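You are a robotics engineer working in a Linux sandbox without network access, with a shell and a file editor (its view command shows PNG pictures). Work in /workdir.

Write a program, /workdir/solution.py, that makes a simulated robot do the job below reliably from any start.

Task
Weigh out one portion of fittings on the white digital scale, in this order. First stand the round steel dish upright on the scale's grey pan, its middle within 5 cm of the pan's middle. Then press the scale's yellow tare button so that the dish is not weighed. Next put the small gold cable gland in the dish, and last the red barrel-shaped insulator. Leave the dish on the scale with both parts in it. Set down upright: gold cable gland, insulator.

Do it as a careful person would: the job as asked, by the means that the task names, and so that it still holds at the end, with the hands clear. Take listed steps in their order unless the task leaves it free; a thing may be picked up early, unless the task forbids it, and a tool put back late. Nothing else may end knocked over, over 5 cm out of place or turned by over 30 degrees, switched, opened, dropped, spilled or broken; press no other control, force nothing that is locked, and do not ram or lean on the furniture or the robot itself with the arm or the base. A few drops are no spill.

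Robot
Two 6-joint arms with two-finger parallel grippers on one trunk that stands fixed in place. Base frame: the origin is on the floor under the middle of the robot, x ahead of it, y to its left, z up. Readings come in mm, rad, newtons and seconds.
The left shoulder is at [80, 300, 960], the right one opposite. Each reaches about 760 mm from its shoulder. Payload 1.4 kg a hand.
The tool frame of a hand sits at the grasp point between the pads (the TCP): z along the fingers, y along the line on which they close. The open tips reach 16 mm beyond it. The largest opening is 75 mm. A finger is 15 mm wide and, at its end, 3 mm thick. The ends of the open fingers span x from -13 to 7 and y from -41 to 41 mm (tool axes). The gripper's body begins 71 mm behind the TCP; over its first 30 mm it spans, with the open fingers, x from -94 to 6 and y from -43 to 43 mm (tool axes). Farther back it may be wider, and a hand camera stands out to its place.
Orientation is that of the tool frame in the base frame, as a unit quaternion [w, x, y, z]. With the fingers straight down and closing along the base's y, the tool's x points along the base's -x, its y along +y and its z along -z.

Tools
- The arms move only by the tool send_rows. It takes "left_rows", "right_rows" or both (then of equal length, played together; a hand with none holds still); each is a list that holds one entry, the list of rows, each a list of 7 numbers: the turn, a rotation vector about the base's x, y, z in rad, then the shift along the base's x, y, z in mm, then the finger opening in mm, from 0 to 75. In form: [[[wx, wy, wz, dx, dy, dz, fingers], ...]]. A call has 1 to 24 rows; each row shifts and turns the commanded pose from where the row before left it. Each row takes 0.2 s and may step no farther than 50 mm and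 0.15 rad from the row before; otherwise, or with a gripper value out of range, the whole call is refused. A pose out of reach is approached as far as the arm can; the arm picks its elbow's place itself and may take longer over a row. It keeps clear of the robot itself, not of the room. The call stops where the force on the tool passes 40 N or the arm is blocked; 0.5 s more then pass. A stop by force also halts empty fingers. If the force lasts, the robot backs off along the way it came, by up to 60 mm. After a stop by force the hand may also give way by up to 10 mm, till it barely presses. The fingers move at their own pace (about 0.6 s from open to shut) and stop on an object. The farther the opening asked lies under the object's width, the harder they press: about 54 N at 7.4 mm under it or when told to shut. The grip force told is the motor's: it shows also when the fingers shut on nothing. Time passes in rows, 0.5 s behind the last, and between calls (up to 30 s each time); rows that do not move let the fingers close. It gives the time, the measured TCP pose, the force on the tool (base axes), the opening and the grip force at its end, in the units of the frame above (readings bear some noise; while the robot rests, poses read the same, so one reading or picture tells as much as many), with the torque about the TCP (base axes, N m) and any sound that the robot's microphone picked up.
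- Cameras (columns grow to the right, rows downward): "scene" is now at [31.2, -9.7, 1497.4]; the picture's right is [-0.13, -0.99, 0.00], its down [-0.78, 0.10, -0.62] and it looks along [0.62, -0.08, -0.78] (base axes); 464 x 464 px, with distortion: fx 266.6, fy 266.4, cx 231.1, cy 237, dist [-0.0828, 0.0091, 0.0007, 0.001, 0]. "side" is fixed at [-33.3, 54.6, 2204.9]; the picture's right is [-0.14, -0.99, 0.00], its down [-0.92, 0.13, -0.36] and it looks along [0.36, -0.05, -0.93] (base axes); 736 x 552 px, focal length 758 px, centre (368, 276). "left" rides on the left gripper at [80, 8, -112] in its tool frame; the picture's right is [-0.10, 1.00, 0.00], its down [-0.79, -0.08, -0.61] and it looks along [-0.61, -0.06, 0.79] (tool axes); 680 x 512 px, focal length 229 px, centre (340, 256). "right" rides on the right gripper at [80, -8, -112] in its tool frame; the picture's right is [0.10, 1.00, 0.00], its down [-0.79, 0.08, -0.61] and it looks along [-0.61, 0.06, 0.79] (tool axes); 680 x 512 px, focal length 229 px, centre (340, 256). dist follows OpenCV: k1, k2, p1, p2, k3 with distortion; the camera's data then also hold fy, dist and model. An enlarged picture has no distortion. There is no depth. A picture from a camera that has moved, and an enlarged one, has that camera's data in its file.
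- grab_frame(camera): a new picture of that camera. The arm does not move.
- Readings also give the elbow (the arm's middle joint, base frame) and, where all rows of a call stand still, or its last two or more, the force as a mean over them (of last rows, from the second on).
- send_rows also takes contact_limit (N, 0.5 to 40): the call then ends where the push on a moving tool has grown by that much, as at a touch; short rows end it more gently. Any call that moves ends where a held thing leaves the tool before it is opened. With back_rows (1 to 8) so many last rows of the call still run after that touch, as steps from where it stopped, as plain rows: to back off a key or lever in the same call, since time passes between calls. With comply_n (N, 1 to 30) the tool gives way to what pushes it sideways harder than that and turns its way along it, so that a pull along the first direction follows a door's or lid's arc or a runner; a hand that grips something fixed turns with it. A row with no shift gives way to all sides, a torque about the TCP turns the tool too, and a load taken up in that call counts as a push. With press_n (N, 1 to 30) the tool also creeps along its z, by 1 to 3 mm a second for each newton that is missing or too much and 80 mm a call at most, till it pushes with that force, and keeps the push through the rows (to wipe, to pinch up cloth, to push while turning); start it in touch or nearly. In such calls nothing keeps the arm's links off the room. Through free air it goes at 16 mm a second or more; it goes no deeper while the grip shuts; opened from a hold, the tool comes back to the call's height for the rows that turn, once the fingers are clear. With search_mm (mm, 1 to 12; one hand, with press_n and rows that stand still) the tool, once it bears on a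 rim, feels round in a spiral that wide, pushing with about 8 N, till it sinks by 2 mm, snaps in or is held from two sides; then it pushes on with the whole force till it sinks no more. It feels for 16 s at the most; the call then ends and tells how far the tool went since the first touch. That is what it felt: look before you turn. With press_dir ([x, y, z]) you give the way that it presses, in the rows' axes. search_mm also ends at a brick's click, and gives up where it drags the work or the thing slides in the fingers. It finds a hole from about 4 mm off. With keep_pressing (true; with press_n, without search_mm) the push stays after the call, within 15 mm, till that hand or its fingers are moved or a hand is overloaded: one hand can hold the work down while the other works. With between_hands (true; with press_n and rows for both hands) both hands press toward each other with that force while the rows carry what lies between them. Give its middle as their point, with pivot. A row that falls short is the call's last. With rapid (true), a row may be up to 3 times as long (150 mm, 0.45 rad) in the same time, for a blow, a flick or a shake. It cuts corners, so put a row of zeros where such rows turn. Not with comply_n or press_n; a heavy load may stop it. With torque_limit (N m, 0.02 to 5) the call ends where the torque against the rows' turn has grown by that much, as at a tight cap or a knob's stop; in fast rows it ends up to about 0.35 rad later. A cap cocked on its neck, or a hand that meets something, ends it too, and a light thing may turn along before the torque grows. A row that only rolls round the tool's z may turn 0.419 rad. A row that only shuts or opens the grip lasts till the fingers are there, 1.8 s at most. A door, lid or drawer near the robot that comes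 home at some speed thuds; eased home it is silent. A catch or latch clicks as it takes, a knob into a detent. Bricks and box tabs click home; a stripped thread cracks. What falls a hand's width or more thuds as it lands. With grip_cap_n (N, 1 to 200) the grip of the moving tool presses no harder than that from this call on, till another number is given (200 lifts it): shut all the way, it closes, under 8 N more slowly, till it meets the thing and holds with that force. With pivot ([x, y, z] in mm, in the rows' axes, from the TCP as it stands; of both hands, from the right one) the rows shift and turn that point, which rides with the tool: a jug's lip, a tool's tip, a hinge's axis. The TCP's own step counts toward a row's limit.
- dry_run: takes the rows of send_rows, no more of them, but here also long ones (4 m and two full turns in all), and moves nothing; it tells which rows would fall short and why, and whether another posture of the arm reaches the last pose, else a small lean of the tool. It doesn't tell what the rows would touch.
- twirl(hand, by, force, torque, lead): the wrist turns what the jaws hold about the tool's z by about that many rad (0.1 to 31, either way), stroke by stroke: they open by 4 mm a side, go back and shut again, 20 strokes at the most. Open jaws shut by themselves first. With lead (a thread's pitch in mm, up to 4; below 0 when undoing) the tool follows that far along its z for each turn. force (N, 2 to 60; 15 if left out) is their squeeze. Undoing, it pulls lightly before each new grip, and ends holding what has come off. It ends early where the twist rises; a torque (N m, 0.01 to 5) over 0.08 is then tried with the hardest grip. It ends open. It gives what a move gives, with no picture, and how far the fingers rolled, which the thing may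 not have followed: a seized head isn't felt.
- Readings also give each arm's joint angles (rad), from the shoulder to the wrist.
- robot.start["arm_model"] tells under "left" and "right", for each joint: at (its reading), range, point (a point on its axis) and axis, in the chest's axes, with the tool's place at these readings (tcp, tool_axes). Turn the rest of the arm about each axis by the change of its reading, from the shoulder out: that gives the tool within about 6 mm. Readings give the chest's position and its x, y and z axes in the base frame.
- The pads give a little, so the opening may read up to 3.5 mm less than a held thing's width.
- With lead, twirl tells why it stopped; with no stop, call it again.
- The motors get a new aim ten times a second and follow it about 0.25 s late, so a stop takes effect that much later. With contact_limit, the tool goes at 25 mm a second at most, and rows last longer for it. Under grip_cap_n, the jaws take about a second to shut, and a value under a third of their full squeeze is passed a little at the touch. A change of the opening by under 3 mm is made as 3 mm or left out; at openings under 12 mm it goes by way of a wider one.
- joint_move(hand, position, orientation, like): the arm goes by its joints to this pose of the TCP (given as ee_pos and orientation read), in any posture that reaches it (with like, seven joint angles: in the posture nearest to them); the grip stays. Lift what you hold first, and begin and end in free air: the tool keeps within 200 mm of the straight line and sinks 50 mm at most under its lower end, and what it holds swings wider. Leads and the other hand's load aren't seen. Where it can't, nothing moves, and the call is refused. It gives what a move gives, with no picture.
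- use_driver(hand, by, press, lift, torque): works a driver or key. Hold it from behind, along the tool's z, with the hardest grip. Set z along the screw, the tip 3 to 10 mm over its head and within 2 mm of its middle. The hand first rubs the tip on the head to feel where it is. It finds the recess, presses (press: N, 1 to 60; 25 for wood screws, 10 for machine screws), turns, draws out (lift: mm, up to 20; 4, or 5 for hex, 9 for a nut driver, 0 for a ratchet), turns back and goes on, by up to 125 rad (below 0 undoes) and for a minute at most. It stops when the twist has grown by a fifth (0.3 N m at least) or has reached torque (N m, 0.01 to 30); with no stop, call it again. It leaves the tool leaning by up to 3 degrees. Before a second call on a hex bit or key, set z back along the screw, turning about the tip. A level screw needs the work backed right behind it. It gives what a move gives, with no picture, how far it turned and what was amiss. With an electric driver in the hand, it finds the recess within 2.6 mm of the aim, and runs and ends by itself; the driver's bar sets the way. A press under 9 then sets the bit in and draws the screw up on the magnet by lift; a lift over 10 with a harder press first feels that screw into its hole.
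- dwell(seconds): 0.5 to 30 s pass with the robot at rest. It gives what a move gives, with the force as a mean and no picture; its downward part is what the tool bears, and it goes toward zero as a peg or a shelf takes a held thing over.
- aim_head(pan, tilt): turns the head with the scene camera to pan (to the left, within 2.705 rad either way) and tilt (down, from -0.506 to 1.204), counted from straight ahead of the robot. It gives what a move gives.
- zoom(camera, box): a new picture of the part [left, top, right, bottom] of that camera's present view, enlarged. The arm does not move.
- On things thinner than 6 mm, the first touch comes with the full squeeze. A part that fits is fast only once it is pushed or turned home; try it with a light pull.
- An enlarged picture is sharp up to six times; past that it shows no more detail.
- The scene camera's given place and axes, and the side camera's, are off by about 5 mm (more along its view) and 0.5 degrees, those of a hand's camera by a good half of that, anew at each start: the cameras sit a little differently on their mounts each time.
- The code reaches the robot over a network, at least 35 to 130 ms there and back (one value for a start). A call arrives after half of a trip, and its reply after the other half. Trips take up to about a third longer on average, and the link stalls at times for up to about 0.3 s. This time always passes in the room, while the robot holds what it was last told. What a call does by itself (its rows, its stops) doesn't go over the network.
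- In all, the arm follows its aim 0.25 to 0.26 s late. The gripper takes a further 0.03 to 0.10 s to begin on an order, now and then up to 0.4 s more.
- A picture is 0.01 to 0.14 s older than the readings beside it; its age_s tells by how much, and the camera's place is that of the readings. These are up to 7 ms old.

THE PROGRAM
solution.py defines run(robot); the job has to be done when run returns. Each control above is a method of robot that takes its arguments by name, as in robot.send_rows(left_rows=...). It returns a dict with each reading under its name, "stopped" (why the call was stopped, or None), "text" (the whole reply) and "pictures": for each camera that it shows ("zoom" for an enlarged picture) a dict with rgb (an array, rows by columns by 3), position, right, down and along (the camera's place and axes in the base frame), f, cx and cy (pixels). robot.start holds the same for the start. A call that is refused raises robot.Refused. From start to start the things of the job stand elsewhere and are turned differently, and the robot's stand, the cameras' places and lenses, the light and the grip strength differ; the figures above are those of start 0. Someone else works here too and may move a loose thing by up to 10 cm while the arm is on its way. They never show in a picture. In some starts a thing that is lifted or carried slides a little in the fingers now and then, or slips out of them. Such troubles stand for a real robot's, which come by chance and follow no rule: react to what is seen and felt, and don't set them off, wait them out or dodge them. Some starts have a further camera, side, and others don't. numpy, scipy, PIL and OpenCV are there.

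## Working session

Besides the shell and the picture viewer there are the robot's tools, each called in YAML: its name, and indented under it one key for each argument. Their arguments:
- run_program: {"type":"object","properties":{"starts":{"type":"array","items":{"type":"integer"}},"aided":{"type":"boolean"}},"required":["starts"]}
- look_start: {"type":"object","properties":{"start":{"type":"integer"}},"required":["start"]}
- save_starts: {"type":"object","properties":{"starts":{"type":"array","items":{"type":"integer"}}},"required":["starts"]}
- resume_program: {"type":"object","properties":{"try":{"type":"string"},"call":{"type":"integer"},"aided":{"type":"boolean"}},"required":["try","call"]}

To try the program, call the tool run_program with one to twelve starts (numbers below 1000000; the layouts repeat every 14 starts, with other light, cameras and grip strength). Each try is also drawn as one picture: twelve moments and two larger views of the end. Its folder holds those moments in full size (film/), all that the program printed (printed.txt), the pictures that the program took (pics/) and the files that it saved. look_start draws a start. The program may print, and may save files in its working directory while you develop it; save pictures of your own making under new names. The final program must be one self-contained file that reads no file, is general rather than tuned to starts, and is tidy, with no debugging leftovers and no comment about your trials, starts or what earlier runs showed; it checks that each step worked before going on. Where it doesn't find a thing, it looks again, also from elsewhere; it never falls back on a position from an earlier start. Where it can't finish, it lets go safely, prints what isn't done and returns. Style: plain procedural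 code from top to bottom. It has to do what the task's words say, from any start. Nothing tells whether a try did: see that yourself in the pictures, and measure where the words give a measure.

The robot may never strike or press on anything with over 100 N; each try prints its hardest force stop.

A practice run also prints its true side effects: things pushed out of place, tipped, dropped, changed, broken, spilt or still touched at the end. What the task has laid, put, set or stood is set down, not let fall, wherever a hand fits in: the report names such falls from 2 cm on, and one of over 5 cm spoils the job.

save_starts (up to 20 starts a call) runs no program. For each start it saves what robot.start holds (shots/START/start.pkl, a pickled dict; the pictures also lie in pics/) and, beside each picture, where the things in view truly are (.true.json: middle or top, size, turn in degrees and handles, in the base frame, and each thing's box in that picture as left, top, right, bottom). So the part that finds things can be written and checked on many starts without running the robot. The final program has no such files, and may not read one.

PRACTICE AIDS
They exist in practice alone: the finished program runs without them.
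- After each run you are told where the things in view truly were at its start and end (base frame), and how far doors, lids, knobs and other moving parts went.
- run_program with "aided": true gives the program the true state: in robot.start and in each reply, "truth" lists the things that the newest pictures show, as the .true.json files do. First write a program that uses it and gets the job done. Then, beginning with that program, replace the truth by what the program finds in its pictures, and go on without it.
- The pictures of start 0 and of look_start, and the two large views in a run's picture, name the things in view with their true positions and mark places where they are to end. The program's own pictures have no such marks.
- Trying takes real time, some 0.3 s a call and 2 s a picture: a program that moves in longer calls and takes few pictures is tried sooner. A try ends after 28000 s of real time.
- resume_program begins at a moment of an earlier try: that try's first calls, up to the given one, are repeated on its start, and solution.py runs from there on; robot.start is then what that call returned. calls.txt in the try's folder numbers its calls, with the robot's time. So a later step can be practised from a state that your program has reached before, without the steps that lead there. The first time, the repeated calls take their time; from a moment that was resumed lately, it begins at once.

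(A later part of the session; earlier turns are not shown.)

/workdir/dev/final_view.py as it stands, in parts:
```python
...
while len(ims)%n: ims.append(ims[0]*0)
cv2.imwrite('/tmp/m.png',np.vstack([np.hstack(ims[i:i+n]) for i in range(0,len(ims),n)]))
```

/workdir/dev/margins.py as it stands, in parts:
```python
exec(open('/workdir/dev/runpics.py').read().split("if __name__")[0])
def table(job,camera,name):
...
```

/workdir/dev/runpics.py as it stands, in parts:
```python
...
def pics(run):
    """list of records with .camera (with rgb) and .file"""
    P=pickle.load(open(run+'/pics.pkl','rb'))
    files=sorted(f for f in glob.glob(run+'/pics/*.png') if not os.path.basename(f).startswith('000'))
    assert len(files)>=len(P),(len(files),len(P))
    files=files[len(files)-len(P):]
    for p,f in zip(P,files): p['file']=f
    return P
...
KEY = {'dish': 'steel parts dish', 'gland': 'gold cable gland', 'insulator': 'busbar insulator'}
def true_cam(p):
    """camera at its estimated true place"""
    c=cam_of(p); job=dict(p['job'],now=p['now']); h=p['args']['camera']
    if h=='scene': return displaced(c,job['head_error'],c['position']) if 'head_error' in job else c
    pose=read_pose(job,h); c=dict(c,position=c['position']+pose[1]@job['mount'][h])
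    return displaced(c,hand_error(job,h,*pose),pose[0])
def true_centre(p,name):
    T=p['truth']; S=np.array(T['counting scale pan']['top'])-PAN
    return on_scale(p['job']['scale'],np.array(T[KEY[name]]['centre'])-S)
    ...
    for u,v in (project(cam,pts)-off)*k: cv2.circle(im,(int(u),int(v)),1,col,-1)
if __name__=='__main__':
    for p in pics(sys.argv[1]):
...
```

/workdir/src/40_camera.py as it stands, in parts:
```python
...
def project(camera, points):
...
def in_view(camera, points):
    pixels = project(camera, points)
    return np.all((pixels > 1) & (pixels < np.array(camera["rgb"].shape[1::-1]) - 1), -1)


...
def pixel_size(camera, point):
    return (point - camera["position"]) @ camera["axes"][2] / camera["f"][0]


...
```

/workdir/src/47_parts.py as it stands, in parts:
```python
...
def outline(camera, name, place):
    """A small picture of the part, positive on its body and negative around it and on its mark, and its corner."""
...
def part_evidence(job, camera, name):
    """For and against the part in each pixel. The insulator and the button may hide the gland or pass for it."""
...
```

run_program:
  starts: [0,1,2,3,4,5]
  aided: true

```text
start 0: the program ran to its end; ended at 220 s after 143 calls; force stops 0; side effects: gland gold tipped; gland gold on the floor; gland gold was dropped, not set down; picture: runs/010_start0/film.png
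truly, at the start (base frame, mm): steel parts dish middle [499.0, 116.0, 881.0], turned 106.0 degrees; counting scale pan top [599.0, -150.0, 957.0], turned -90.0 degrees; counting scale tare button middle [433.0, -175.0, 914.0], slid to -0.0 (shut 0.0, open 4.0); gold cable gland middle [347.0, -229.0, 877.0], turned -179.0 degrees; parts dish top [499.0, 116.0, 874.0], turned 106.0 degrees; busbar insulator middle [367.0, 83.0, 880.0], turned 150.0 degrees; article dial middle [429.0, -245.0, 892.0], turned to 0.0 degrees (shut 0.0, open 120.0); terminal block middle [415.0, -420.0, 885.0], turned -90.0 degrees; terminal block middle [415.0, -470.0, 885.0], turned -90.0 degrees; terminal block middle [415.0, -520.0, 885.0], turned -90.0 degrees; store counter second drawer middle [538.0, -375.0, 735.0], slid to 0.0 (shut 0.0, open 360.0); counting scale middle [589.0, -150.0, 908.0], turned -90.0 degrees; white-tab relay middle [379.0, -630.0, 888.0], turned -90.0 degrees; store counter first drawer middle [538.0, 575.0, 735.0], slid to 0.0 (shut 0.0, open 360.0); booking dial middle [735.0, 380.0, 898.0], turned to 0.0 degrees (shut 0.0, open 120.0); white-tab relay middle [379.0, -685.0, 888.0], turned -90.0 degrees
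truly, at the end (base frame, mm): steel parts dish middle [597.0, -145.0, 978.0], turned 90.0 degrees; counting scale pan top [599.0, -150.0, 957.0], turned -90.0 degrees; counting scale tare button middle [433.0, -175.0, 914.0], slid to -0.0 (shut 0.0, open 4.0); gold cable gland middle [300.0, -37.0, 17.0], turned -10.0 degrees; parts dish top [597.0, -145.0, 971.0], turned 90.0 degrees; busbar insulator middle [367.0, 83.0, 880.0], turned 150.0 degrees; terminal block middle [415.0, -420.0, 885.0], turned -90.0 degrees; terminal block middle [415.0, -370.0, 885.0], turned -90.0 degrees; terminal block middle [415.0, -470.0, 885.0], turned -90.0 degrees; terminal block middle [415.0, -520.0, 885.0], turned -90.0 degrees; article dial middle [429.0, -245.0, 892.0], turned to 0.0 degrees (shut 0.0, open 120.0); white-tab relay middle [379.0, -630.0, 888.0], turned -90.0 degrees; white-tab relay middle [379.0, -685.0, 888.0], turned -90.0 degrees; ticket printer print button middle [625.0, -550.0, 966.0], slid to -0.0 (shut 0.0, open 4.0); white-tab relay middle [379.0, -740.0, 888.0], turned -90.0 degrees; store counter second drawer middle [538.0, -375.0, 735.0], slid to 0.0 (shut 0.0, open 360.0)
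truly, parts that move: counting scale tare button slides from 0 (shut) to 4 (open) mm: -0 at the start, -0 to 4 on the way, -0 at the end; article dial turns from 0 (shut) to 120 (open) degrees: 0 at the start, 0 to 0 on the way, 0 at the end; store counter second drawer slides from 0 (shut) to 360 (open) mm: 0 at the start, 0 to 0 on the way, 0 at the end; store counter first drawer slides from 0 (shut) to 360 (open) mm: 0 at the start, 0 to 0 on the way, 0 at the end; booking dial turns from 0 (shut) to 120 (open) degrees: 0 at the start, 0 to 0 on the way, 0 at the end; ticket printer print button slides from 0 (shut) to 4 (open) mm: -0 at the start, -0 to -0 on the way, -0 at the end; terminal drawer slides from 0 (shut) to 208 (open) mm: 0 at the start, 0 to 0 on the way, 0 at the end; sensor drawer slides from 0 (shut) to 208 (open) mm: 0 at the start, 0 to 0 on the way, 0 at the end
Trying again: let go on purpose.
Giving up: the gland is nowhere to be seen.
Not done: stand the gland in the dish; stand the insulator in the dish.

start 1: the program ran to its end; ended at 257 s after 176 calls; force stops 0; side effects: insulator a tipped; insulator a on the floor; insulator a was dropped, not set down; picture: runs/010_start1/film.png
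truly, at the start (base frame, mm): steel parts dish middle [507.0, 110.0, 881.0], turned -62.0 degrees; counting scale pan top [685.0, -157.0, 957.0], turned -90.0 degrees; counting scale tare button middle [519.0, -182.0, 914.0], slid to -0.0 (shut 0.0, open 4.0); gold cable gland middle [474.0, -177.0, 877.0], turned -157.0 degrees; parts dish top [507.0, 110.0, 874.0], turned -62.0 degrees; busbar insulator middle [440.0, -107.0, 880.0], turned -157.0 degrees; article dial middle [515.0, -252.0, 892.0], turned to 0.0 degrees (shut 0.0, open 120.0); terminal block middle [465.0, -420.0, 885.0], turned -90.0 degrees; terminal block middle [465.0, -470.0, 885.0], turned -90.0 degrees; terminal block middle [465.0, -520.0, 885.0], turned -90.0 degrees; store counter second drawer middle [588.0, -425.0, 735.0], slid to 0.0 (shut 0.0, open 360.0); terminal block middle [465.0, -570.0, 885.0], turned -90.0 degrees; counting scale middle [675.0, -157.0, 908.0], turned -90.0 degrees; store counter first drawer middle [588.0, 525.0, 735.0], slid to 0.0 (shut 0.0, open 360.0); booking dial middle [785.0, 330.0, 898.0], turned to -0.0 degrees (shut 0.0, open 120.0); ticket printer print button middle [675.0, -600.0, 966.0], slid to -0.0 (shut 0.0, open 4.0)
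truly, at the end (base frame, mm): steel parts dish middle [653.0, -164.0, 978.0], turned -79.0 degrees; counting scale pan top [685.0, -157.0, 957.0], turned -90.0 degrees; counting scale tare button middle [519.0, -182.0, 914.0], slid to -0.0 (shut 0.0, open 4.0); gold cable gland middle [676.0, -188.0, 988.0], turned -166.0 degrees; parts dish top [653.0, -164.0, 971.0], turned -79.0 degrees; busbar insulator middle [-532.0, -674.0, 18.0], turned 93.0 degrees; terminal block middle [465.0, -420.0, 885.0], turned -90.0 degrees; terminal block middle [465.0, -470.0, 885.0], turned -90.0 degrees; terminal block middle [465.0, -520.0, 885.0], turned -90.0 degrees; terminal block middle [465.0, -570.0, 885.0], turned -90.0 degrees; article dial middle [515.0, -252.0, 892.0], turned to 0.0 degrees (shut 0.0, open 120.0); white-tab relay middle [465.0, -637.0, 888.0], turned -90.0 degrees; white-tab relay middle [465.0, -692.0, 888.0], turned -90.0 degrees; white-tab relay middle [465.0, -747.0, 888.0], turned -90.0 degrees; ticket printer print button middle [675.0, -600.0, 966.0], slid to -0.0 (shut 0.0, open 4.0)
truly, parts that move: counting scale tare button slides from 0 (shut) to 4 (open) mm: -0 at the start, -0 to 3.7 on the way, -0 at the end; article dial turns from 0 (shut) to 120 (open) degrees: 0 at the start, 0 to 0 on the way, 0 at the end; store counter second drawer slides from 0 (shut) to 360 (open) mm: 0 at the start, 0 to 0 on the way, 0 at the end; store counter first drawer slides from 0 (shut) to 360 (open) mm: 0 at the start, 0 to 0 on the way, 0 at the end; booking dial turns from 0 (shut) to 120 (open) degrees: -0 at the start, -0 to -0 on the way, -0 at the end; ticket printer print button slides from 0 (shut) to 4 (open) mm: -0 at the start, -0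 to -0 on the way, -0 at the end; terminal drawer slides from 0 (shut) to 208 (open) mm: 0 at the start, 0 to 0 on the way, 0 at the end
Trying again: let go on purpose.
Giving up: the insulator is nowhere to be seen.
Not done: stand the insulator in the dish.

start 2: the program ran to its end; ended at 382 s after 224 calls; force stops 0; side effects: gland gold tipped; picture: runs/010_start2/film.png
truly, at the start (base frame, mm): steel parts dish middle [510.0, 449.0, 881.0], turned -37.0 degrees; counting scale pan top [683.0, 150.0, 957.0], turned -90.0 degrees; counting scale tare button middle [517.0, 125.0, 914.0], slid to -0.0 (shut 0.0, open 4.0); gold cable gland middle [397.0, 73.0, 877.0], turned -155.0 degrees; parts dish top [510.0, 449.0, 874.0], turned -37.0 degrees; busbar insulator middle [464.0, 224.0, 880.0], turned 146.0 degrees; terminal block middle [415.0, -220.0, 885.0], turned -90.0 degrees; white-tab relay middle [463.0, -330.0, 888.0], turned -90.0 degrees; terminal block middle [415.0, -170.0, 885.0], turned -90.0 degrees; white-tab relay middle [463.0, -385.0, 888.0], turned -90.0 degrees; white-tab relay middle [463.0, -440.0, 888.0], turned -90.0 degrees; terminal block middle [415.0, -120.0, 885.0], turned -90.0 degrees; terminal block middle [415.0, -70.0, 885.0], turned -90.0 degrees; ticket printer print button middle [625.0, -250.0, 966.0], slid to -0.0 (shut 0.0, open 4.0); ticket printer middle [665.0, -250.0, 910.0], turned -90.0 degrees; store counter second drawer middle [538.0, -75.0, 735.0], slid to 0.0 (shut 0.0, open 360.0)
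truly, at the end (base frame, mm): steel parts dish middle [654.0, 159.0, 978.0], turned -86.0 degrees; counting scale pan top [683.0, 150.0, 957.0], turned -90.0 degrees; counting scale tare button middle [517.0, 125.0, 914.0], slid to -0.0 (shut 0.0, open 4.0); gold cable gland middle [440.0, 351.0, 872.0], turned 1.0 degrees; parts dish top [654.0, 159.0, 971.0], turned -86.0 degrees; busbar insulator middle [464.0, 224.0, 880.0], turned 146.0 degrees; white-tab relay middle [463.0, -385.0, 888.0], turned -90.0 degrees; white-tab relay middle [463.0, -440.0, 888.0], turned -90.0 degrees; white-tab relay middle [463.0, -330.0, 888.0], turned -90.0 degrees; terminal block middle [415.0, -220.0, 885.0], turned -90.0 degrees; terminal block middle [415.0, -170.0, 885.0], turned -90.0 degrees; terminal block middle [415.0, -120.0, 885.0], turned -90.0 degrees; ticket printer print button middle [625.0, -250.0, 966.0], slid to -0.0 (shut 0.0, open 4.0); terminal block middle [415.0, -70.0, 885.0], turned -90.0 degrees; lug drawer middle [-23.0, -583.0, 864.0], slid to 0.0 (shut 0.0, open 208.0); ticket printer middle [665.0, -250.0, 910.0], turned -90.0 degrees
truly, parts that move: counting scale tare button slides from 0 (shut) to 4 (open) mm: -0 at the start, -0 to 4 on the way, -0 at the end; ticket printer print button slides from 0 (shut) to 4 (open) mm: -0 at the start, -0 to -0 on the way, -0 at the end; store counter second drawer slides from 0 (shut) to 360 (open) mm: 0 at the start, 0 to 0 on the way, 0 at the end; lug drawer slides from 0 (shut) to 208 (open) mm: 0 at the start, 0 to 0 on the way, 0 at the end; article dial turns from 0 (shut) to 120 (open) degrees: 0 at the start, 0 to 0 on the way, 0 at the end; booking dial turns from 0 (shut) to 120 (open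) degrees: -0 at the start, -0 to -0 on the way, -0 at the end
Trying again: let go on purpose.
Trying again: the gland is not where it was seen.
Trying again: the gland is not where it was seen.
Trying again: the gland is not where it was seen.
Trying again: the gland is not where it was seen.
Trying again: the gland is not where it was seen.
Trying again: the gland is not where it was seen.
Trying again: the gland is not where it was seen.
Trying again: the gland is not where it was seen.
Trying again: the gland is not where it was seen.
Trying again: the gland is not where it was seen.
Trying again: the gland is not where it was seen.
Trying again: the gland is not where it was seen.
Not done: stand the gland in the dish; stand the insulator in the dish.

start 3: the program ran to its end; ended at 228 s after 139 calls; force stops 0; side effects: insulator a tipped; insulator a was dropped, not set down; busbar insulator was let fall 5 cm into its place; picture: runs/010_start3/film.png
truly, at the start (base frame, mm): steel parts dish middle [585.0, 225.0, 881.0], turned -132.0 degrees; counting scale pan top [685.0, -49.0, 957.0], turned -90.0 degrees; counting scale tare button middle [519.0, -74.0, 914.0], slid to -0.0 (shut 0.0, open 4.0); gold cable gland middle [451.0, -95.0, 877.0], turned -132.0 degrees; parts dish top [585.0, 225.0, 874.0], turned -132.0 degrees; busbar insulator middle [448.0, 12.0, 880.0], turned 149.0 degrees; terminal block middle [465.0, -320.0, 885.0], turned -90.0 degrees; terminal block middle [465.0, -370.0, 885.0], turned -90.0 degrees; terminal block middle [465.0, -420.0, 885.0], turned -90.0 degrees; terminal block middle [465.0, -470.0, 885.0], turned -90.0 degrees; article dial middle [515.0, -144.0, 892.0], turned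 to 0.0 degrees (shut 0.0, open 120.0); white-tab relay middle [465.0, -529.0, 888.0], turned -90.0 degrees; store counter second drawer middle [588.0, -325.0, 735.0], slid to 0.0 (shut 0.0, open 360.0); white-tab relay middle [465.0, -584.0, 888.0], turned -90.0 degrees; ticket printer print button middle [675.0, -500.0, 966.0], slid to -0.0 (shut 0.0, open 4.0); ticket printer middle [715.0, -500.0, 910.0], turned -90.0 degrees
truly, at the end (base frame, mm): steel parts dish middle [654.0, -52.0, 978.0], turned -169.0 degrees; counting scale pan top [685.0, -49.0, 957.0], turned -90.0 degrees; counting scale tare button middle [519.0, -74.0, 914.0], slid to -0.0 (shut 0.0, open 4.0); gold cable gland middle [653.0, -20.0, 988.0], turned -160.0 degrees; parts dish top [654.0, -52.0, 971.0], turned -169.0 degrees; busbar insulator middle [650.0, -59.0, 989.0], turned 126.0 degrees; terminal block middle [465.0, -420.0, 885.0], turned -90.0 degrees; terminal block middle [465.0, -370.0, 885.0], turned -90.0 degrees; terminal block middle [465.0, -470.0, 885.0], turned -90.0 degrees; terminal block middle [465.0, -320.0, 885.0], turned -90.0 degrees; white-tab relay middle [465.0, -529.0, 888.0], turned -90.0 degrees; white-tab relay middle [465.0, -584.0, 888.0], turned -90.0 degrees; white-tab relay middle [465.0, -639.0, 888.0], turned -90.0 degrees; article dial middle [515.0, -144.0, 892.0], turned to 0.0 degrees (shut 0.0, open 120.0); ticket printer print button middle [675.0, -500.0, 966.0], slid to -0.0 (shut 0.0, open 4.0); ticket printer middle [715.0, -500.0, 910.0], turned -90.0 degrees
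truly, parts that move: counting scale tare button slides from 0 (shut) to 4 (open) mm: -0 at the start, -0 to 3.6 on the way, -0 at the end; article dial turns from 0 (shut) to 120 (open) degrees: 0 at the start, 0 to 0 on the way, 0 at the end; store counter second drawer slides from 0 (shut) to 360 (open) mm: 0 at the start, 0 to 0 on the way, 0 at the end; ticket printer print button slides from 0 (shut) to 4 (open) mm: -0 at the start, -0 to -0 on the way, -0 at the end; booking dial turns from 0 (shut) to 120 (open) degrees: 0 at the start, 0 to 0 on the way, 0 at the end
Trying again: let go on purpose.
Giving up: no hand can stand the insulator in the dish.
Not done: stand the insulator in the dish.

start 4: the program ran to its end; ended at 210 s after 141 calls; force stops 0; side effects: gland gold tipped; gland gold on the floor; gland gold was dropped, not set down; picture: runs/010_start4/film.png
truly, at the start (base frame, mm): steel parts dish middle [572.0, 157.0, 881.0], turned 157.0 degrees; counting scale pan top [635.0, -192.0, 957.0], turned -90.0 degrees; counting scale tare button middle [469.0, -217.0, 914.0], slid to -0.0 (shut 0.0, open 4.0); gold cable gland middle [347.0, -192.0, 877.0], turned -178.0 degrees; parts dish top [572.0, 157.0, 874.0], turned 157.0 degrees; busbar insulator middle [434.0, -161.0, 880.0], turned 105.0 degrees; terminal block middle [415.0, -370.0, 885.0], turned -90.0 degrees; article dial middle [465.0, -287.0, 892.0], turned to 0.0 degrees (shut 0.0, open 120.0); terminal block middle [415.0, -420.0, 885.0], turned -90.0 degrees; terminal block middle [415.0, -470.0, 885.0], turned -90.0 degrees; terminal block middle [415.0, -520.0, 885.0], turned -90.0 degrees; store counter second drawer middle [538.0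, -375.0, 735.0], slid to 0.0 (shut 0.0, open 360.0); counting scale middle [625.0, -192.0, 908.0], turned -90.0 degrees; store counter first drawer middle [538.0, 575.0, 735.0], slid to 0.0 (shut 0.0, open 360.0); booking dial middle [735.0, 380.0, 898.0], turned to -0.0 degrees (shut 0.0, open 120.0); white-tab relay middle [415.0, -672.0, 888.0], turned -90.0 degrees
truly, at the end (base frame, mm): steel parts dish middle [637.0, -188.0, 978.0], turned 116.0 degrees; counting scale pan top [635.0, -192.0, 957.0], turned -90.0 degrees; counting scale tare button middle [469.0, -217.0, 914.0], slid to -0.0 (shut 0.0, open 4.0); gold cable gland middle [-123.0, -302.0, 17.0], turned -143.0 degrees; parts dish top [637.0, -188.0, 971.0], turned 116.0 degrees; busbar insulator middle [434.0, -161.0, 880.0], turned 105.0 degrees; terminal block middle [415.0, -420.0, 885.0], turned -90.0 degrees; terminal block middle [424.0, -380.0, 885.0], turned -71.0 degrees; terminal block middle [415.0, -470.0, 885.0], turned -90.0 degrees; terminal block middle [415.0, -520.0, 885.0], turned -90.0 degrees; article dial middle [465.0, -287.0, 892.0], turned to 0.0 degrees (shut 0.0, open 120.0); white-tab relay middle [415.0, -672.0, 888.0], turned -90.0 degrees; ticket printer print button middle [625.0, -550.0, 966.0], slid to -0.0 (shut 0.0, open 4.0); white-tab relay middle [415.0, -727.0, 888.0], turned -90.0 degrees; store counter second drawer middle [538.0, -375.0, 735.0], slid to -0.0 (shut 0.0, open 360.0); ticket printer middle [665.0, -550.0, 910.0], turned -90.0 degrees
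truly, parts that move: counting scale tare button slides from 0 (shut) to 4 (open) mm: -0 at the start, -0 to 3 on the way, -0 at the end; article dial turns from 0 (shut) to 120 (open) degrees: 0 at the start, 0 to 0 on the way, 0 at the end; store counter second drawer slides from 0 (shut) to 360 (open) mm: 0 at the start, 0 to 0 on the way, -0 at the end; store counter first drawer slides from 0 (shut) to 360 (open) mm: 0 at the start, 0 to 0 on the way, 0 at the end; booking dial turns from 0 (shut) to 120 (open) degrees: -0 at the start, -0 to -0 on the way, -0 at the end; ticket printer print button slides from 0 (shut) to 4 (open) mm: -0 at the start, -0 to -0 on the way, -0 at the end; terminal drawer slides from 0 (shut) to 208 (open) mm: 0 at the start, 0 to 0 on the way, 0 at the end; sensor drawer slides from 0 (shut) to 208 (open) mm: 0 at the start, 0 to 0 on the way, 0 at the end
Trying again: let go on purpose.
Giving up: the gland is nowhere to be seen.
Not done: stand the gland in the dish; stand the insulator in the dish.

start 5: the program ran to its end; ended at 223 s after 156 calls; force stops 0; side effects: none; picture: runs/010_start5/film.png
truly, at the start (base frame, mm): steel parts dish middle [550.0, 22.0, 881.0], turned -171.0 degrees; counting scale pan top [666.0, -250.0, 957.0], turned -90.0 degrees; counting scale tare button middle [500.0, -275.0, 914.0], slid to -0.0 (shut 0.0, open 4.0); gold cable gland middle [441.0, -373.0, 877.0], turned 131.0 degrees; parts dish top [550.0, 22.0, 874.0], turned -171.0 degrees; busbar insulator middle [434.0, -189.0, 880.0], turned 99.0 degrees; terminal block middle [415.0, -470.0, 885.0], turned -90.0 degrees; terminal block middle [415.0, -520.0, 885.0], turned -90.0 degrees;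 terminal block middle [415.0, -570.0, 885.0], turned -90.0 degrees; counting scale middle [656.0, -250.0, 908.0], turned -90.0 degrees; store counter second drawer middle [538.0, -475.0, 735.0], slid to 0.0 (shut 0.0, open 360.0); store counter first drawer middle [538.0, 475.0, 735.0], slid to 0.0 (shut 0.0, open 360.0); terminal block middle [415.0, -620.0, 885.0], turned -90.0 degrees; booking dial middle [735.0, 280.0, 898.0], turned to 0.0 degrees (shut 0.0, open 120.0); job tray middle [535.0, 650.0, 890.0], turned -90.0 degrees; ticket printer print button middle [625.0, -650.0, 966.0], slid to -0.0 (shut 0.0, open 4.0)
truly, at the end (base frame, mm): steel parts dish middle [669.0, -248.0, 978.0], turned 164.0 degrees; counting scale pan top [666.0, -250.0, 957.0], turned -90.0 degrees; counting scale tare button middle [500.0, -275.0, 914.0], slid to -0.0 (shut 0.0, open 4.0); gold cable gland middle [691.0, -277.0, 988.0], turned 141.0 degrees; parts dish top [669.0, -248.0, 971.0], turned 164.0 degrees; busbar insulator middle [656.0, -240.0, 991.0], turned 82.0 degrees; terminal block middle [415.0, -470.0, 885.0], turned -90.0 degrees; terminal block middle [415.0, -520.0, 885.0], turned -90.0 degrees; article dial middle [496.0, -345.0, 892.0], turned to 0.0 degrees (shut 0.0, open 120.0); terminal block middle [415.0, -570.0, 885.0], turned -90.0 degrees; terminal block middle [415.0, -620.0, 885.0], turned -90.0 degrees; job tray middle [535.0, 650.0, 890.0], turned -90.0 degrees; white-tab relay middle [446.0, -730.0, 888.0], turned -90.0 degrees; ticket printer print button middle [625.0, -650.0, 966.0], slid to -0.0 (shut 0.0, open 4.0); store counter second drawer middle [538.0, -475.0, 735.0], slid to 0.0 (shut 0.0, open 360.0); store counter first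 drawer middle [538.0, 475.0, 735.0], slid to 0.0 (shut 0.0, open 360.0)
truly, parts that move: counting scale tare button slides from 0 (shut) to 4 (open) mm: -0 at the start, -0 to 3 on the way, -0 at the end; store counter second drawer slides from 0 (shut) to 360 (open) mm: 0 at the start, 0 to 0 on the way, 0 at the end; store counter first drawer slides from 0 (shut) to 360 (open) mm: 0 at the start, 0 to 0 on the way, 0 at the end; booking dial turns from 0 (shut) to 120 (open) degrees: 0 at the start, 0 to 0 on the way, 0 at the end; ticket printer print button slides from 0 (shut) to 4 (open) mm: -0 at the start, -0 to -0 on the way, -0 at the end; article dial turns from 0 (shut) to 120 (open) degrees: 0 at the start, 0 to 0 on the way, 0 at the end; ticket roll cover turns from 0 (shut) to 95 (open) degrees: -0 at the start, -0 to -0 on the way, -0 at the end
Trying again: let go on purpose.
The job is done.
```

```bash
cd /workdir; grep -n "@@ gold\|< things\|plan_part\|follow_part\|sighted\|^ *! \|> take\|> set_down" runs/010_start2/log.txt | cut -c1-260 | sed -n 8,75p
```

```text
115:  > set_down
162:< things dish: [662.2 162.9 978. ] [0. 0. 1.] err [ 2.  -0.5  0. ] gland: [401.8  77.3 877.5] [0. 0. 1.] err [-1.2 -0.7  0.5] insulator: [469.9 229.  880. ] [0. 0. 1.] err [-0.5  0.2  0. ]
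203:< things dish: [661.8 162.9 978. ] [0. 0. 1.] err [ 1.6 -0.5  0. ] gland: [401.8  77.3 877.5] [0. 0. 1.] err [-1.2 -0.7  0.5] insulator: [469.9 229.  880. ] [0. 0. 1.] err [-0.5  0.2  0. ]
213:  > plan_part gland
214:  < plan_part {cost: 37.34, name: gland, hand: left, opening: 52.00, offset: [ 0.  0. 25.], rotation: R(hd -36 tilt 51), way: [0. 0. 1.], foot: [677.8 190.6 971. ], put_rotation: R(hd -12 tilt 51), into_dish: True}
215:  > plan_part gland
216:  < plan_part {cost: 49.34, name: gland, hand: left, opening: 40.00, offset: [ 0.  0. 25.], rotation: R(hd -36 tilt 51), way: [0. 0. 1.], foot: [677.8 190.6 971. ], put_rotation: R(hd -12 tilt 51), into_dish: True}
217:  > take
221:    > sighted left gland
225:      > follow_part gland
226:      < follow_part (0.89, [401.9  76.3 861.4])
227:    < sighted [401.9  76.3 861.4]
229:    > sighted left gland
233:      > follow_part gland
234:      < follow_part (0.83, [401.8  77.3 859.2])
235:    < sighted [401.8  77.3 859.2]
238:    @@ gold cable gland [402.  79. 918.] tilt 0 yaw -155.0 moved [-1.  0. 40.] from tcp [ 0.4  1.6 33.8]
240:  > set_down
241:    @@ gold cable gland [ 528.1  117.7 1054. ] tilt 1 yaw -143.0 moved [126.  39. 136.] from tcp [127.   39.1 129. ]
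243:    @@ gold cable gland [ 640.3  194.4 1063. ] tilt 1 yaw -132.0 moved [112.  77.   9.] from tcp [112.9  73.5   2.6]
245:    @@ gold cable gland [ 640.3  200.4 1060. ] tilt 34 yaw -136.0 moved [ 0.  6. -3.] from tcp [ 1.8  2.8 -9.5]
247:    @@ gold cable gland [659.2 147.3 985. ] tilt 90 yaw 58.0 moved [ 19. -53. -75.] from tcp [ 21.  -52.4 -80.8]
249:    @@ gold cable gland [656.1 141.4 985. ] tilt 90 yaw 58.0 moved [-3. -6.  0.] from tcp [ 17.9 -58.5 -81.1]
250:  !  set_down Trouble('let go on purpose')
251:!  move_part Trouble('let go on purpose')
278:< things dish: [661.8 162.9 978. ] [0. 0. 1.] err [ 1.6 -0.5  0. ] gland: [659.5 141.7 983. ] [ 0.9 -0.5  0. ] err [ 3.3  0.3 -2. ] insulator: [469.9 229.  880. ] [0. 0. 1.] err [-0.5  0.2  0. ]
288:  > plan_part gland
289:  > plan_part gland
295:  > plan_part gland
296:  < plan_part {cost: 85.73, name: gland, hand: left, opening: 52.00, offset: [14.9 -8.6  6.3], rotation: R(hd -30 tilt 51), way: [0. 0. 1.], foot: [435.  342.5 872. ], put_rotation: R(hd 90 tilt 51), into_dish: False}
297:  > take
301:    > sighted left gland
305:      > follow_part gland
306:      < follow_part (0.83, [642.  148.  981.7])
307:    < sighted [642.  148.  981.7]
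310:    > sighted left gland
314:      > follow_part gland
315:      < follow_part (0.86, [642.3 147.7 983.4])
316:    < sighted [642.3 147.7 983.4]
321:    @@ gold cable gland [ 651.1  141.4 1034. ] tilt 91 yaw -98.0 moved [-4.  0. 50.] from tcp [-5.9  2.7 45.7]
323:  > set_down
324:    @@ gold cable gland [ 510.6  307.7 1042. ] tilt 106 yaw 75.0 moved [-141.  166.    8.] from tcp [-142.5  165.7   -0.9]
326:    @@ gold cable gland [ 441.7  356.9 1041. ] tilt 90 yaw 180.0 moved [-69.  49.  -1.] from tcp [-67.3  41.   -7.8]
328:    @@ gold cable gland [441.7 354.9 897. ] tilt 91 yaw 124.0 moved [   0.   -2. -144.] from tcp [   4.7   -7.1 -152.3]
330:    @@ gold cable gland [440.7 353.9 881. ] tilt 92 yaw 96.0 moved [ -1.  -1. -16.] from tcp [  4.5  -7.5 -23.7]
332:    @@ gold cable gland [438.7 353.9 874. ] tilt 91 yaw 66.0 moved [-2.  0. -7.] from tcp [  3.1  -5.8 -15.7]
334:    @@ gold cable gland [439.7 355.9 874. ] tilt 91 yaw 93.0 moved [1. 2. 0.] from tcp [ 5.  -4.7 -8.6]
337:    @@ gold cable gland [441.7 355.9 874. ] tilt 90 yaw -1.0 moved [2. 0. 0.] from tcp [ 6.9 -6.  -8.6]
339:    @@ gold cable gland [446.7 355.9 872. ] tilt 90 yaw 1.0 moved [ 5.  0. -2.] from tcp [13.1 -6.5 -7.8]
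355:< things dish: [661.6 162.9 978. ] [0. 0. 1.] err [ 1.4 -0.5  0. ] gland: [446.2 356.4 872. ] [0. 1. 0.] err [-0.5  0.5  0. ] insulator: [469.9 229.  880. ] [0. 0. 1.] err [-0.5  0.2  0. ]
365:  > plan_part gland
366:  < plan_part {cost: 38.41, name: gland, hand: left, opening: 52.00, offset: [ 0.  29.5  8.9], rotation: R(hd -90 tilt 27), way: [0. 0. 1.], foot: [691.6 151.9 971. ], put_rotation: R(hd -12 tilt 63), into_dish: True}
367:  > plan_part gland
368:  < plan_part {cost: 50.41, name: gland, hand: left, opening: 40.00, offset: [ 0.  29.5  8.9], rotation: R(hd -90 tilt 27), way: [0. 0. 1.], foot: [691.6 151.9 971. ], put_rotation: R(hd -12 tilt 63), into_dish: True}
369:  > take
372:    > sighted left gland
376:      > follow_part gland
377:      < follow_part (0.33, [442.3 335.6 871.8])
378:    !  sighted Trouble('the gland is not where it was seen')
379:  !  take Trouble('the gland is not where it was seen')
380:!  move_part Trouble('the gland is not where it was seen')
394:< things dish: [661.8 162.9 978. ] [0. 0. 1.] err [ 1.6 -0.5  0. ] gland: [446.  356.3 872. ] [0. 1. 0.] err [-0.7  0.4  0. ] insulator: [469.9 229.  880. ] [0. 0. 1.] err [-0.5  0.2  0. ]
404:  > plan_part gland
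405:  < plan_part {cost: 38.41, name: gland, hand: left, opening: 52.00, offset: [ 0.  29.5  8.9], rotation: R(hd -90 tilt 27), way: [0. 0. 1.], foot: [691.8 151.9 971. ], put_rotation: R(hd -12 tilt 63), into_dish: True}
406:  > plan_part gland
407:  < plan_part {cost: 50.41, name: gland, hand: left, opening: 40.00, offset: [ 0.  29.5  8.9], rotation: R(hd -90 tilt 27), way: [0. 0. 1.], foot: [691.8 151.9 971. ], put_rotation: R(hd -12 tilt 63), into_dish: True}
408:  > take
411:    > sighted left gland
```

```bash
cd /workdir; grep -n "@@ bus\|< things\|plan_part" runs/010_start3/log.txt | cut -c1-260 | tail -12;  grep -n "@@ bus\|< things\|plan_part" runs/010_start5/log.txt | cut -c1-260 | tail -22
```

```text
285:  > plan_part insulator
286:  < plan_part {cost: 47.48, name: insulator, hand: right, opening: 54.00, offset: [ 0.  0. 25.], rotation: R(hd 42 tilt 51), way: [0. 0. 1.], foot: [639.7 -70.7 971. ], put_rotation: R(hd 24 tilt 51), into_dish: True}
309:    @@ busbar insulator [447.9   9.7 917. ] tilt 1 yaw 149.0 moved [-2. -2. 37.] from tcp [-1.3 -2.3 33.8]
312:    @@ busbar insulator [ 588.5  -70.9 1066. ] tilt 1 yaw 133.0 moved [141. -80. 149.] from tcp [140.5 -81.  144.6]
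314:    @@ busbar insulator [ 599.5  -81.  1066. ] tilt 1 yaw 132.0 moved [ 11. -10.   0.] from tcp [10.6 -6.3 -2.6]
316:    @@ busbar insulator [ 604.4  -88.  1058. ] tilt 40 yaw 137.0 moved [ 5. -7. -8.] from tcp [  4.6  -3.2 -10.8]
318:    @@ busbar insulator [652.6 -61.2 989. ] tilt 90 yaw 126.0 moved [ 48.  27. -69.] from tcp [ 50.2  25.9 -71.7]
348:< things dish: [659.  -54.4 978. ] [0. 0. 1.] err [ 2.4 -0.1  0. ] gland: [657.1 -22.1 988.5] [0. 0. 1.] err [1.4 0.1 0.5] insulator: [656.5 -61.6 989. ] [0.8 0.6 0. ] err [ 4.  -0.4  0. ]
358:  > plan_part insulator
359:  > plan_part insulator
365:  > plan_part insulator
366:  > plan_part insulator
279:  > plan_part insulator
280:  < plan_part {cost: 33.42, name: insulator, hand: right, opening: 66.00, offset: [ 0.  0. 25.], rotation: R(hd 18 tilt 48), way: [0. 0. 1.], foot: [ 644.7 -244.5  971. ], put_rotation: R(hd 0 tilt 48), into_dish: True}
281:  > plan_part insulator
282:  < plan_part {cost: 45.42, name: insulator, hand: right, opening: 54.00, offset: [ 0.  0. 25.], rotation: R(hd 18 tilt 48), way: [0. 0. 1.], foot: [ 644.7 -244.5  971. ], put_rotation: R(hd 0 tilt 48), into_dish: True}
304:    @@ busbar insulator [ 432.4 -190.5  920. ] tilt 1 yaw 98.0 moved [ 1.  0. 40.] from tcp [ 2.7  0.6 36.2]
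307:    @@ busbar insulator [ 473.4 -194.7 1052. ] tilt 1 yaw 94.0 moved [ 41.  -4. 132.] from tcp [ 42.9  -3.7 127.1]
309:    @@ busbar insulator [ 472.4 -194.7 1054. ] tilt 29 yaw 95.0 moved [-1.  0.  2.] from tcp [-0.3  2.7 -1.8]
311:    @@ busbar insulator [ 450.4 -200.5  880. ] tilt 0 yaw 94.0 moved [ -22.   -6. -174.] from tcp [ -20.9   -3.2 -178.7]
328:< things dish: [ 669.1 -253.4  978. ] [0. 0. 1.] err [ 3.  -1.8  0. ] gland: [ 691.2 -281.3  988.5] [0. 0. 1.] err [ 3.2 -0.6  0.5] insulator: [ 450.5 -199.4  880. ] [0. 0. 1.] err [0.1 1.1 0. ]
338:  > plan_part insulator
339:  < plan_part {cost: 33.37, name: insulator, hand: right, opening: 66.00, offset: [ 0.  0. 25.], rotation: R(hd 12 tilt 48), way: [0. 0. 1.], foot: [ 644.7 -244.5  971. ], put_rotation: R(hd 0 tilt 48), into_dish: True}
340:  > plan_part insulator
341:  < plan_part {cost: 45.37, name: insulator, hand: right, opening: 54.00, offset: [ 0.  0. 25.], rotation: R(hd 12 tilt 48), way: [0. 0. 1.], foot: [ 644.7 -244.5  971. ], put_rotation: R(hd 0 tilt 48), into_dish: True}
364:    @@ busbar insulator [ 450.4 -200.5  921. ] tilt 0 yaw 94.0 moved [-1.  0. 41.] from tcp [-0.4  1.2 37.3]
367:    @@ busbar insulator [ 606.2 -238.3 1053. ] tilt 1 yaw 83.0 moved [156. -37. 132.] from tcp [155.7 -37.  127.9]
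369:    @@ busbar insulator [ 612.2 -241.4 1054. ] tilt 1 yaw 83.0 moved [ 6. -3.  1.] from tcp [ 7.2 -0.4 -3.8]
378:    @@ busbar insulator [ 649.2 -239.5 1015. ] tilt 0 yaw 82.0 moved [ 37.   2. -39.] from tcp [ 37.2   4.3 -43.8]
380:    @@ busbar insulator [ 654.2 -242.6  991. ] tilt 0 yaw 82.0 moved [  5.  -3. -24.] from tcp [  5.5  -0.2 -29.2]
382:    @@ busbar insulator [ 652.2 -243.6  991. ] tilt 0 yaw 82.0 moved [-2. -1.  0.] from tcp [-1.   1.5 -5.8]
384:    @@ busbar insulator [ 652.2 -243.6  996. ] tilt 0 yaw 82.0 moved [0. 0. 5.] from tcp [ 0.4  1.7 -0.6]
386:    @@ busbar insulator [ 653.2 -243.6  991. ] tilt 0 yaw 81.0 moved [ 1.  0. -5.] from tcp [ 2.2  2.1 -9.9]
406:< things dish: [ 669.1 -253.4  978. ] [0. 0. 1.] err [ 3.  -1.8  0. ] gland: [ 690.7 -281.3  988.5] [0. 0. 1.] err [ 2.7 -0.6  0.5] insulator: [ 656.  -243.8  991. ] [0. 0. 1.] err [ 2.8 -0.3  0. ]
```

```bash
cd /workdir; export OMP_NUM_THREADS=1 OPENBLAS_NUM_THREADS=1
cat > /tmp/v.py <<'E'
exec(open('/workdir/dev/runpics.py').read().split("if __name__")[0])
P=pics('runs/010_start2'); H=[p for p in P if p['args']['camera']!='scene' and 'take' in ' '.join(p['stack']) and 'gland' in p['stack'][-1]]
ims=[]
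for p in H[2:5]:
    c=true_cam(p); job=p['job']; place=job['things']['gland']
    im=c['rgb'][...,::-1].copy(); e=np.repeat(((part_evidence(job,c,'gland')+1)*127).astype(np.uint8)[...,None],3,-1)
    pic,corner=outline(c,'gland',place); cs,_=cv2.findContours((pic>0.5).astype(np.uint8),cv2.RETR_LIST,cv2.CHAIN_APPROX_NONE,offset=tuple(int(v) for v in corner)); cv2.drawContours(e,cs,-1,(0,200,0),1)
    ims.append(np.vstack([im[100:400,150:530],e[100:400,150:530]])); print(p['n'],c['position'],len(job['views']['left']))
cv2.imwrite('/tmp/m.png',np.hstack(ims))
E
python3 /tmp/v.py
```

```text
117 [ 529.1  224.5 1058.3] 7
121 [ 541.1  215.6 1023.4] 7
143 [ 437.5  347.  1081.1] 7
```

View /tmp/m.png

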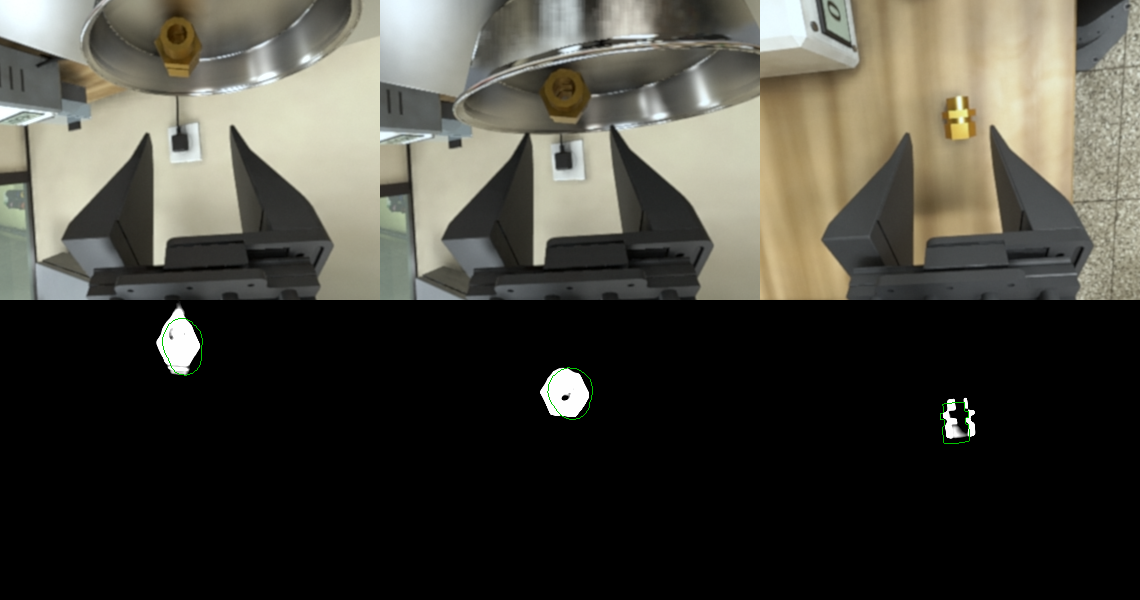

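```bash
cd /workdir; export OMP_NUM_THREADS=1 OPENBLAS_NUM_THREADS=1
cat > /tmp/v.py <<'E'
exec(open('/workdir/dev/runpics.py').read().split("if __name__")[0])
P=pics('runs/010_start2'); p=[p for p in P if p['n']==143][0]
c=true_cam(p); rgb=c['rgb']
for v in range(194,244,4): print(' '.join('%3d,%3d,%3d'%tuple(rgb[v,u]) for u in range(326,372,4)))
red, green, blue = np.moveaxis(cv2.GaussianBlur(rgb.astype(np.float32), (0, 0), 0.8), -1, 0)
strength, hue = 1 - blue / (red + 5), green / (red + 5)
wood = (strength > 0.25) & (strength < 0.62) & (hue > 0.66) & (hue < 0.9) & (red > 50)
print(np.percentile(strength[wood],[25,50,75,95,99]), np.percentile((green-blue)[wood],[25,50,75,95,99]), np.percentile(red[wood],[25,50,75,95,99]))
ims=[rgb[180:260,310:390,::-1]]
q=[p for p in P if p['n']<143 and 'box' in p['args'] and p['args']['box'][2]-p['args']['box'][0]<140 and 'survey' in ' '.join(p['stack'])]
for p in q[-5:]:
    c=true_cam(p); m=true_centre(p,'gland')
    if in_view(c,m):
        h=int(36/pixel_size(c,m)); u,v=project(c,m).astype(int); ims.append(c['rgb'][max(v-h,0):v+h,max(u-h,0):u+h,::-1])
cv2.imwrite('/tmp/m.png',np.hstack([cv2.resize(i,(320,320),interpolation=cv2.INTER_CUBIC) for i in ims]))
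E
python3 /tmp/v.py
```

```text
176,160,126 177,162,129 179,164,133 180,166,135 179,166,136 175,164,133 189,178,144 198,183,151 196,181,151 188,172,144 190,173,146 197,181,153
171,156,123 171,157,125 171,157,127 147,124, 84 136,112, 62 214,205,157 240,245,218 133,106, 44 171,147,109 185,171,143 185,171,144 195,179,152
165,150,118 162,148,117 151,138,110 128, 97, 38 130,100, 35 201,190,129 241,250,229 143,114, 44 159,133, 93 183,168,143 182,167,141 190,175,147
163,149,116 155,142,112 133,120, 96 123, 93, 39 122, 93, 32 181,164,102 242,253,232 139,113, 44 148,120, 79 177,162,136 179,164,136 187,170,143
158,144,111 150,137,108 120,104, 79 136,112, 52 161,146, 69 209,200,116 237,241,177 225,225,143 166,134, 62 158,118, 54 178,155,121 184,169,142
155,141,109 143,126, 97 121, 84, 30 161,133, 56 230,212,109 235,222,121 235,231,137 237,240,150 178,149, 68 158,117, 53 172,150,117 182,167,140
155,140,108 142,128,100 110, 83, 45 136,105, 41 162,142, 65 172,156, 76 245,251,219 188,174,103 124, 93, 30 156,136,108 164,151,126 177,162,134
154,140,107 144,131,102 102, 88, 67 120, 89, 39 116, 91, 28 132,109, 37 242,246,200 210,199,122 153,123, 48 153,114, 55 169,149,118 178,162,134
159,145,111 147,133,103 128,103, 66 119, 84, 25 221,193, 97 226,202, 99 231,212,110 236,225,125 184,159, 74 158,113, 38 172,148,109 179,162,132
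160,146,111 148,135,104 136,115, 82 120, 85, 27 209,180, 87 224,197, 94 229,206,103 234,217,114 192,164, 78 160,115, 38 171,145,102 177,159,126
163,148,113 155,141,109 143,124, 92 119, 83, 26 200,169, 82 220,192, 90 226,200, 97 228,204,101 205,173, 82 155,112, 42 166,140, 98 180,161,126
166,150,114 164,149,115 152,136,103 130,104, 63 184,157, 85 205,179, 96 207,182,101 199,175,102 180,159,104 173,153,118 178,159,125 184,165,131
169,152,115 170,154,119 161,146,112 153,140,108 152,139,107 142,127, 97 143,128, 99 150,136,105 165,149,117 173,157,123 176,158,123 185,166,131
[0.3 0.4 0.4 0.4 0.5] [34.6 39.  45.8 48.3 49.3] [154.7 171.9 186.3 202.3 212.5]
```

View /tmp/m.png

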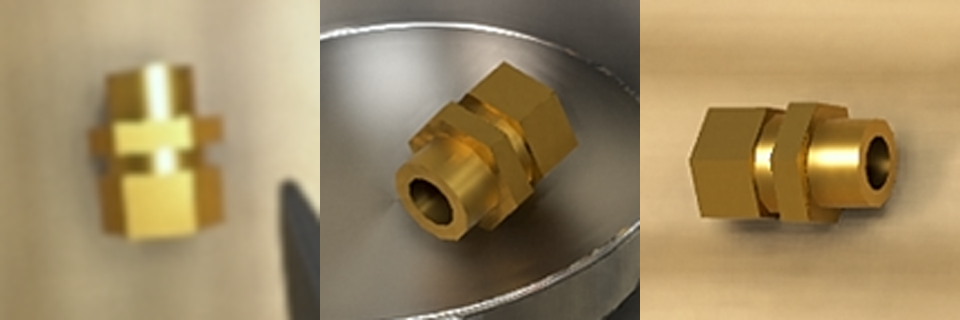

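```bash
cd /workdir; export OMP_NUM_THREADS=1 OPENBLAS_NUM_THREADS=1
for r in runs/00[2-9]*; do grep -H -B3 "left the tool" $r/log.txt 2>/dev/null | grep "@@\|#" | cut -c1-175; done
cat > /tmp/v.py <<'E'
exec(open('/workdir/dev/runpics.py').read().split("if __name__")[0])
ims=[]
for run in ('runs/010_start3','runs/007_start7'):
  P=pics(run); k=0
  for p in P[::-1]:
    if 'box' in p['args'] and p['args']['box'][2]-p['args']['box'][0]<140 and p['truth'][KEY['insulator']]['tilt']>45:
        c=true_cam(p); m=true_centre(p,'insulator')
        if in_view(c,m) and k<1:
            k+=1; h=int(50/pixel_size(c,m)); u,v=project(c,m).astype(int); ims.append(c['rgb'][max(v-h,0):v+h,max(u-h,0):u+h,::-1]); print(p['truth'][KEY['insulator']])
cv2.imwrite('/tmp/m.png',np.hstack([cv2.resize(i,(320,320),interpolation=cv2.INTER_CUBIC) for i in ims]))
E
python3 /tmp/v.py
```

```text
runs/007_start7/log.txt-    @@ busbar insulator [434.1  62.1 878. ] tilt 90 yaw -46.0 moved [ 41. -66. -38.] from tcp [ 41.3 -68.8 -43.5]
runs/007_start7/log.txt:    #149 t195.8 r 24 true [395.7 133.3 985. ] lag [-241.   220.4  -76.4] [-1.   0.7 36.8] F [-0.5, -0.5, -0.2] gap 0.0 35.4 stopped in row 5 (right han
runs/009_start12/log.txt-    #137 t197.6 r 1 true [454.6  33.3 883.9] lag [ 0.  -0.7  3.9] [ 0.3 -0.4 -0. ] F [-1.8, -3.1, -0.2] gap 66.4 0.0   
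runs/009_start12/log.txt-    #138 t199.2 r 4 true [454.5  33.2 883.1] lag [-0.1 -0.9  3.1] [ 0.2 -0.3 -0. ] F [-3.6, -2.4, 0.3] gap 38.0 54.9   
runs/009_start12/log.txt-    @@ busbar insulator [456.2  29.5 880. ] tilt 0 yaw 117.0 moved [ 0. -2.  0.] from tcp [ 1.7 -3.7 -3.1]
runs/009_start12/log.txt:    #139 t201.9 r 8 true [457.4  34.6 926.7] lag [ -1.6  -1.2 -10.1] [-0.5  0.7 -0.1] F [0.2, -0.6, -0.2] gap 0.0 40.6 stopped in row 8 (right hand): 
runs/009_start25/log.txt-    #44 t53.6 r 11 true [519.6 103.9 938.5] lag [-10.2  -4.4 -43.4] [-3.1  5.8  0.3] F [0.2, 1.3, -5.9] gap 5.3 51.2   
runs/009_start25/log.txt-    @@ steel parts dish [631.9  36.9 881. ] tilt 0 yaw 177.0 moved [ 55. -27. -35.] from tcp [112.3 -67.  -57.5]
runs/009_start25/log.txt:    #45 t58.6 r 24 true [ 584.7  -55.3 1074.7] lag [-21.4  81.1  -7.9] [0.4 1.3 7.9] F [-1.7, -1.6, -1.4] gap 0.0 39.0 stopped in row 20 (right hand):
{'name': 'busbar insulator', 'centre': [650.0, -59.0, 989.0], 'size': [42.0, 36.0, 40.0], 'yaw': 126.0, 'tilt': 90, 'foot_top_z': [971.0, 1007.0]}
{'name': 'busbar insulator', 'centre': [436.0, 62.0, 878.0], 'size': [42.0, 36.0, 40.0], 'yaw': -46.0, 'tilt': 90, 'foot_top_z': [851.0, 905.0]}
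```

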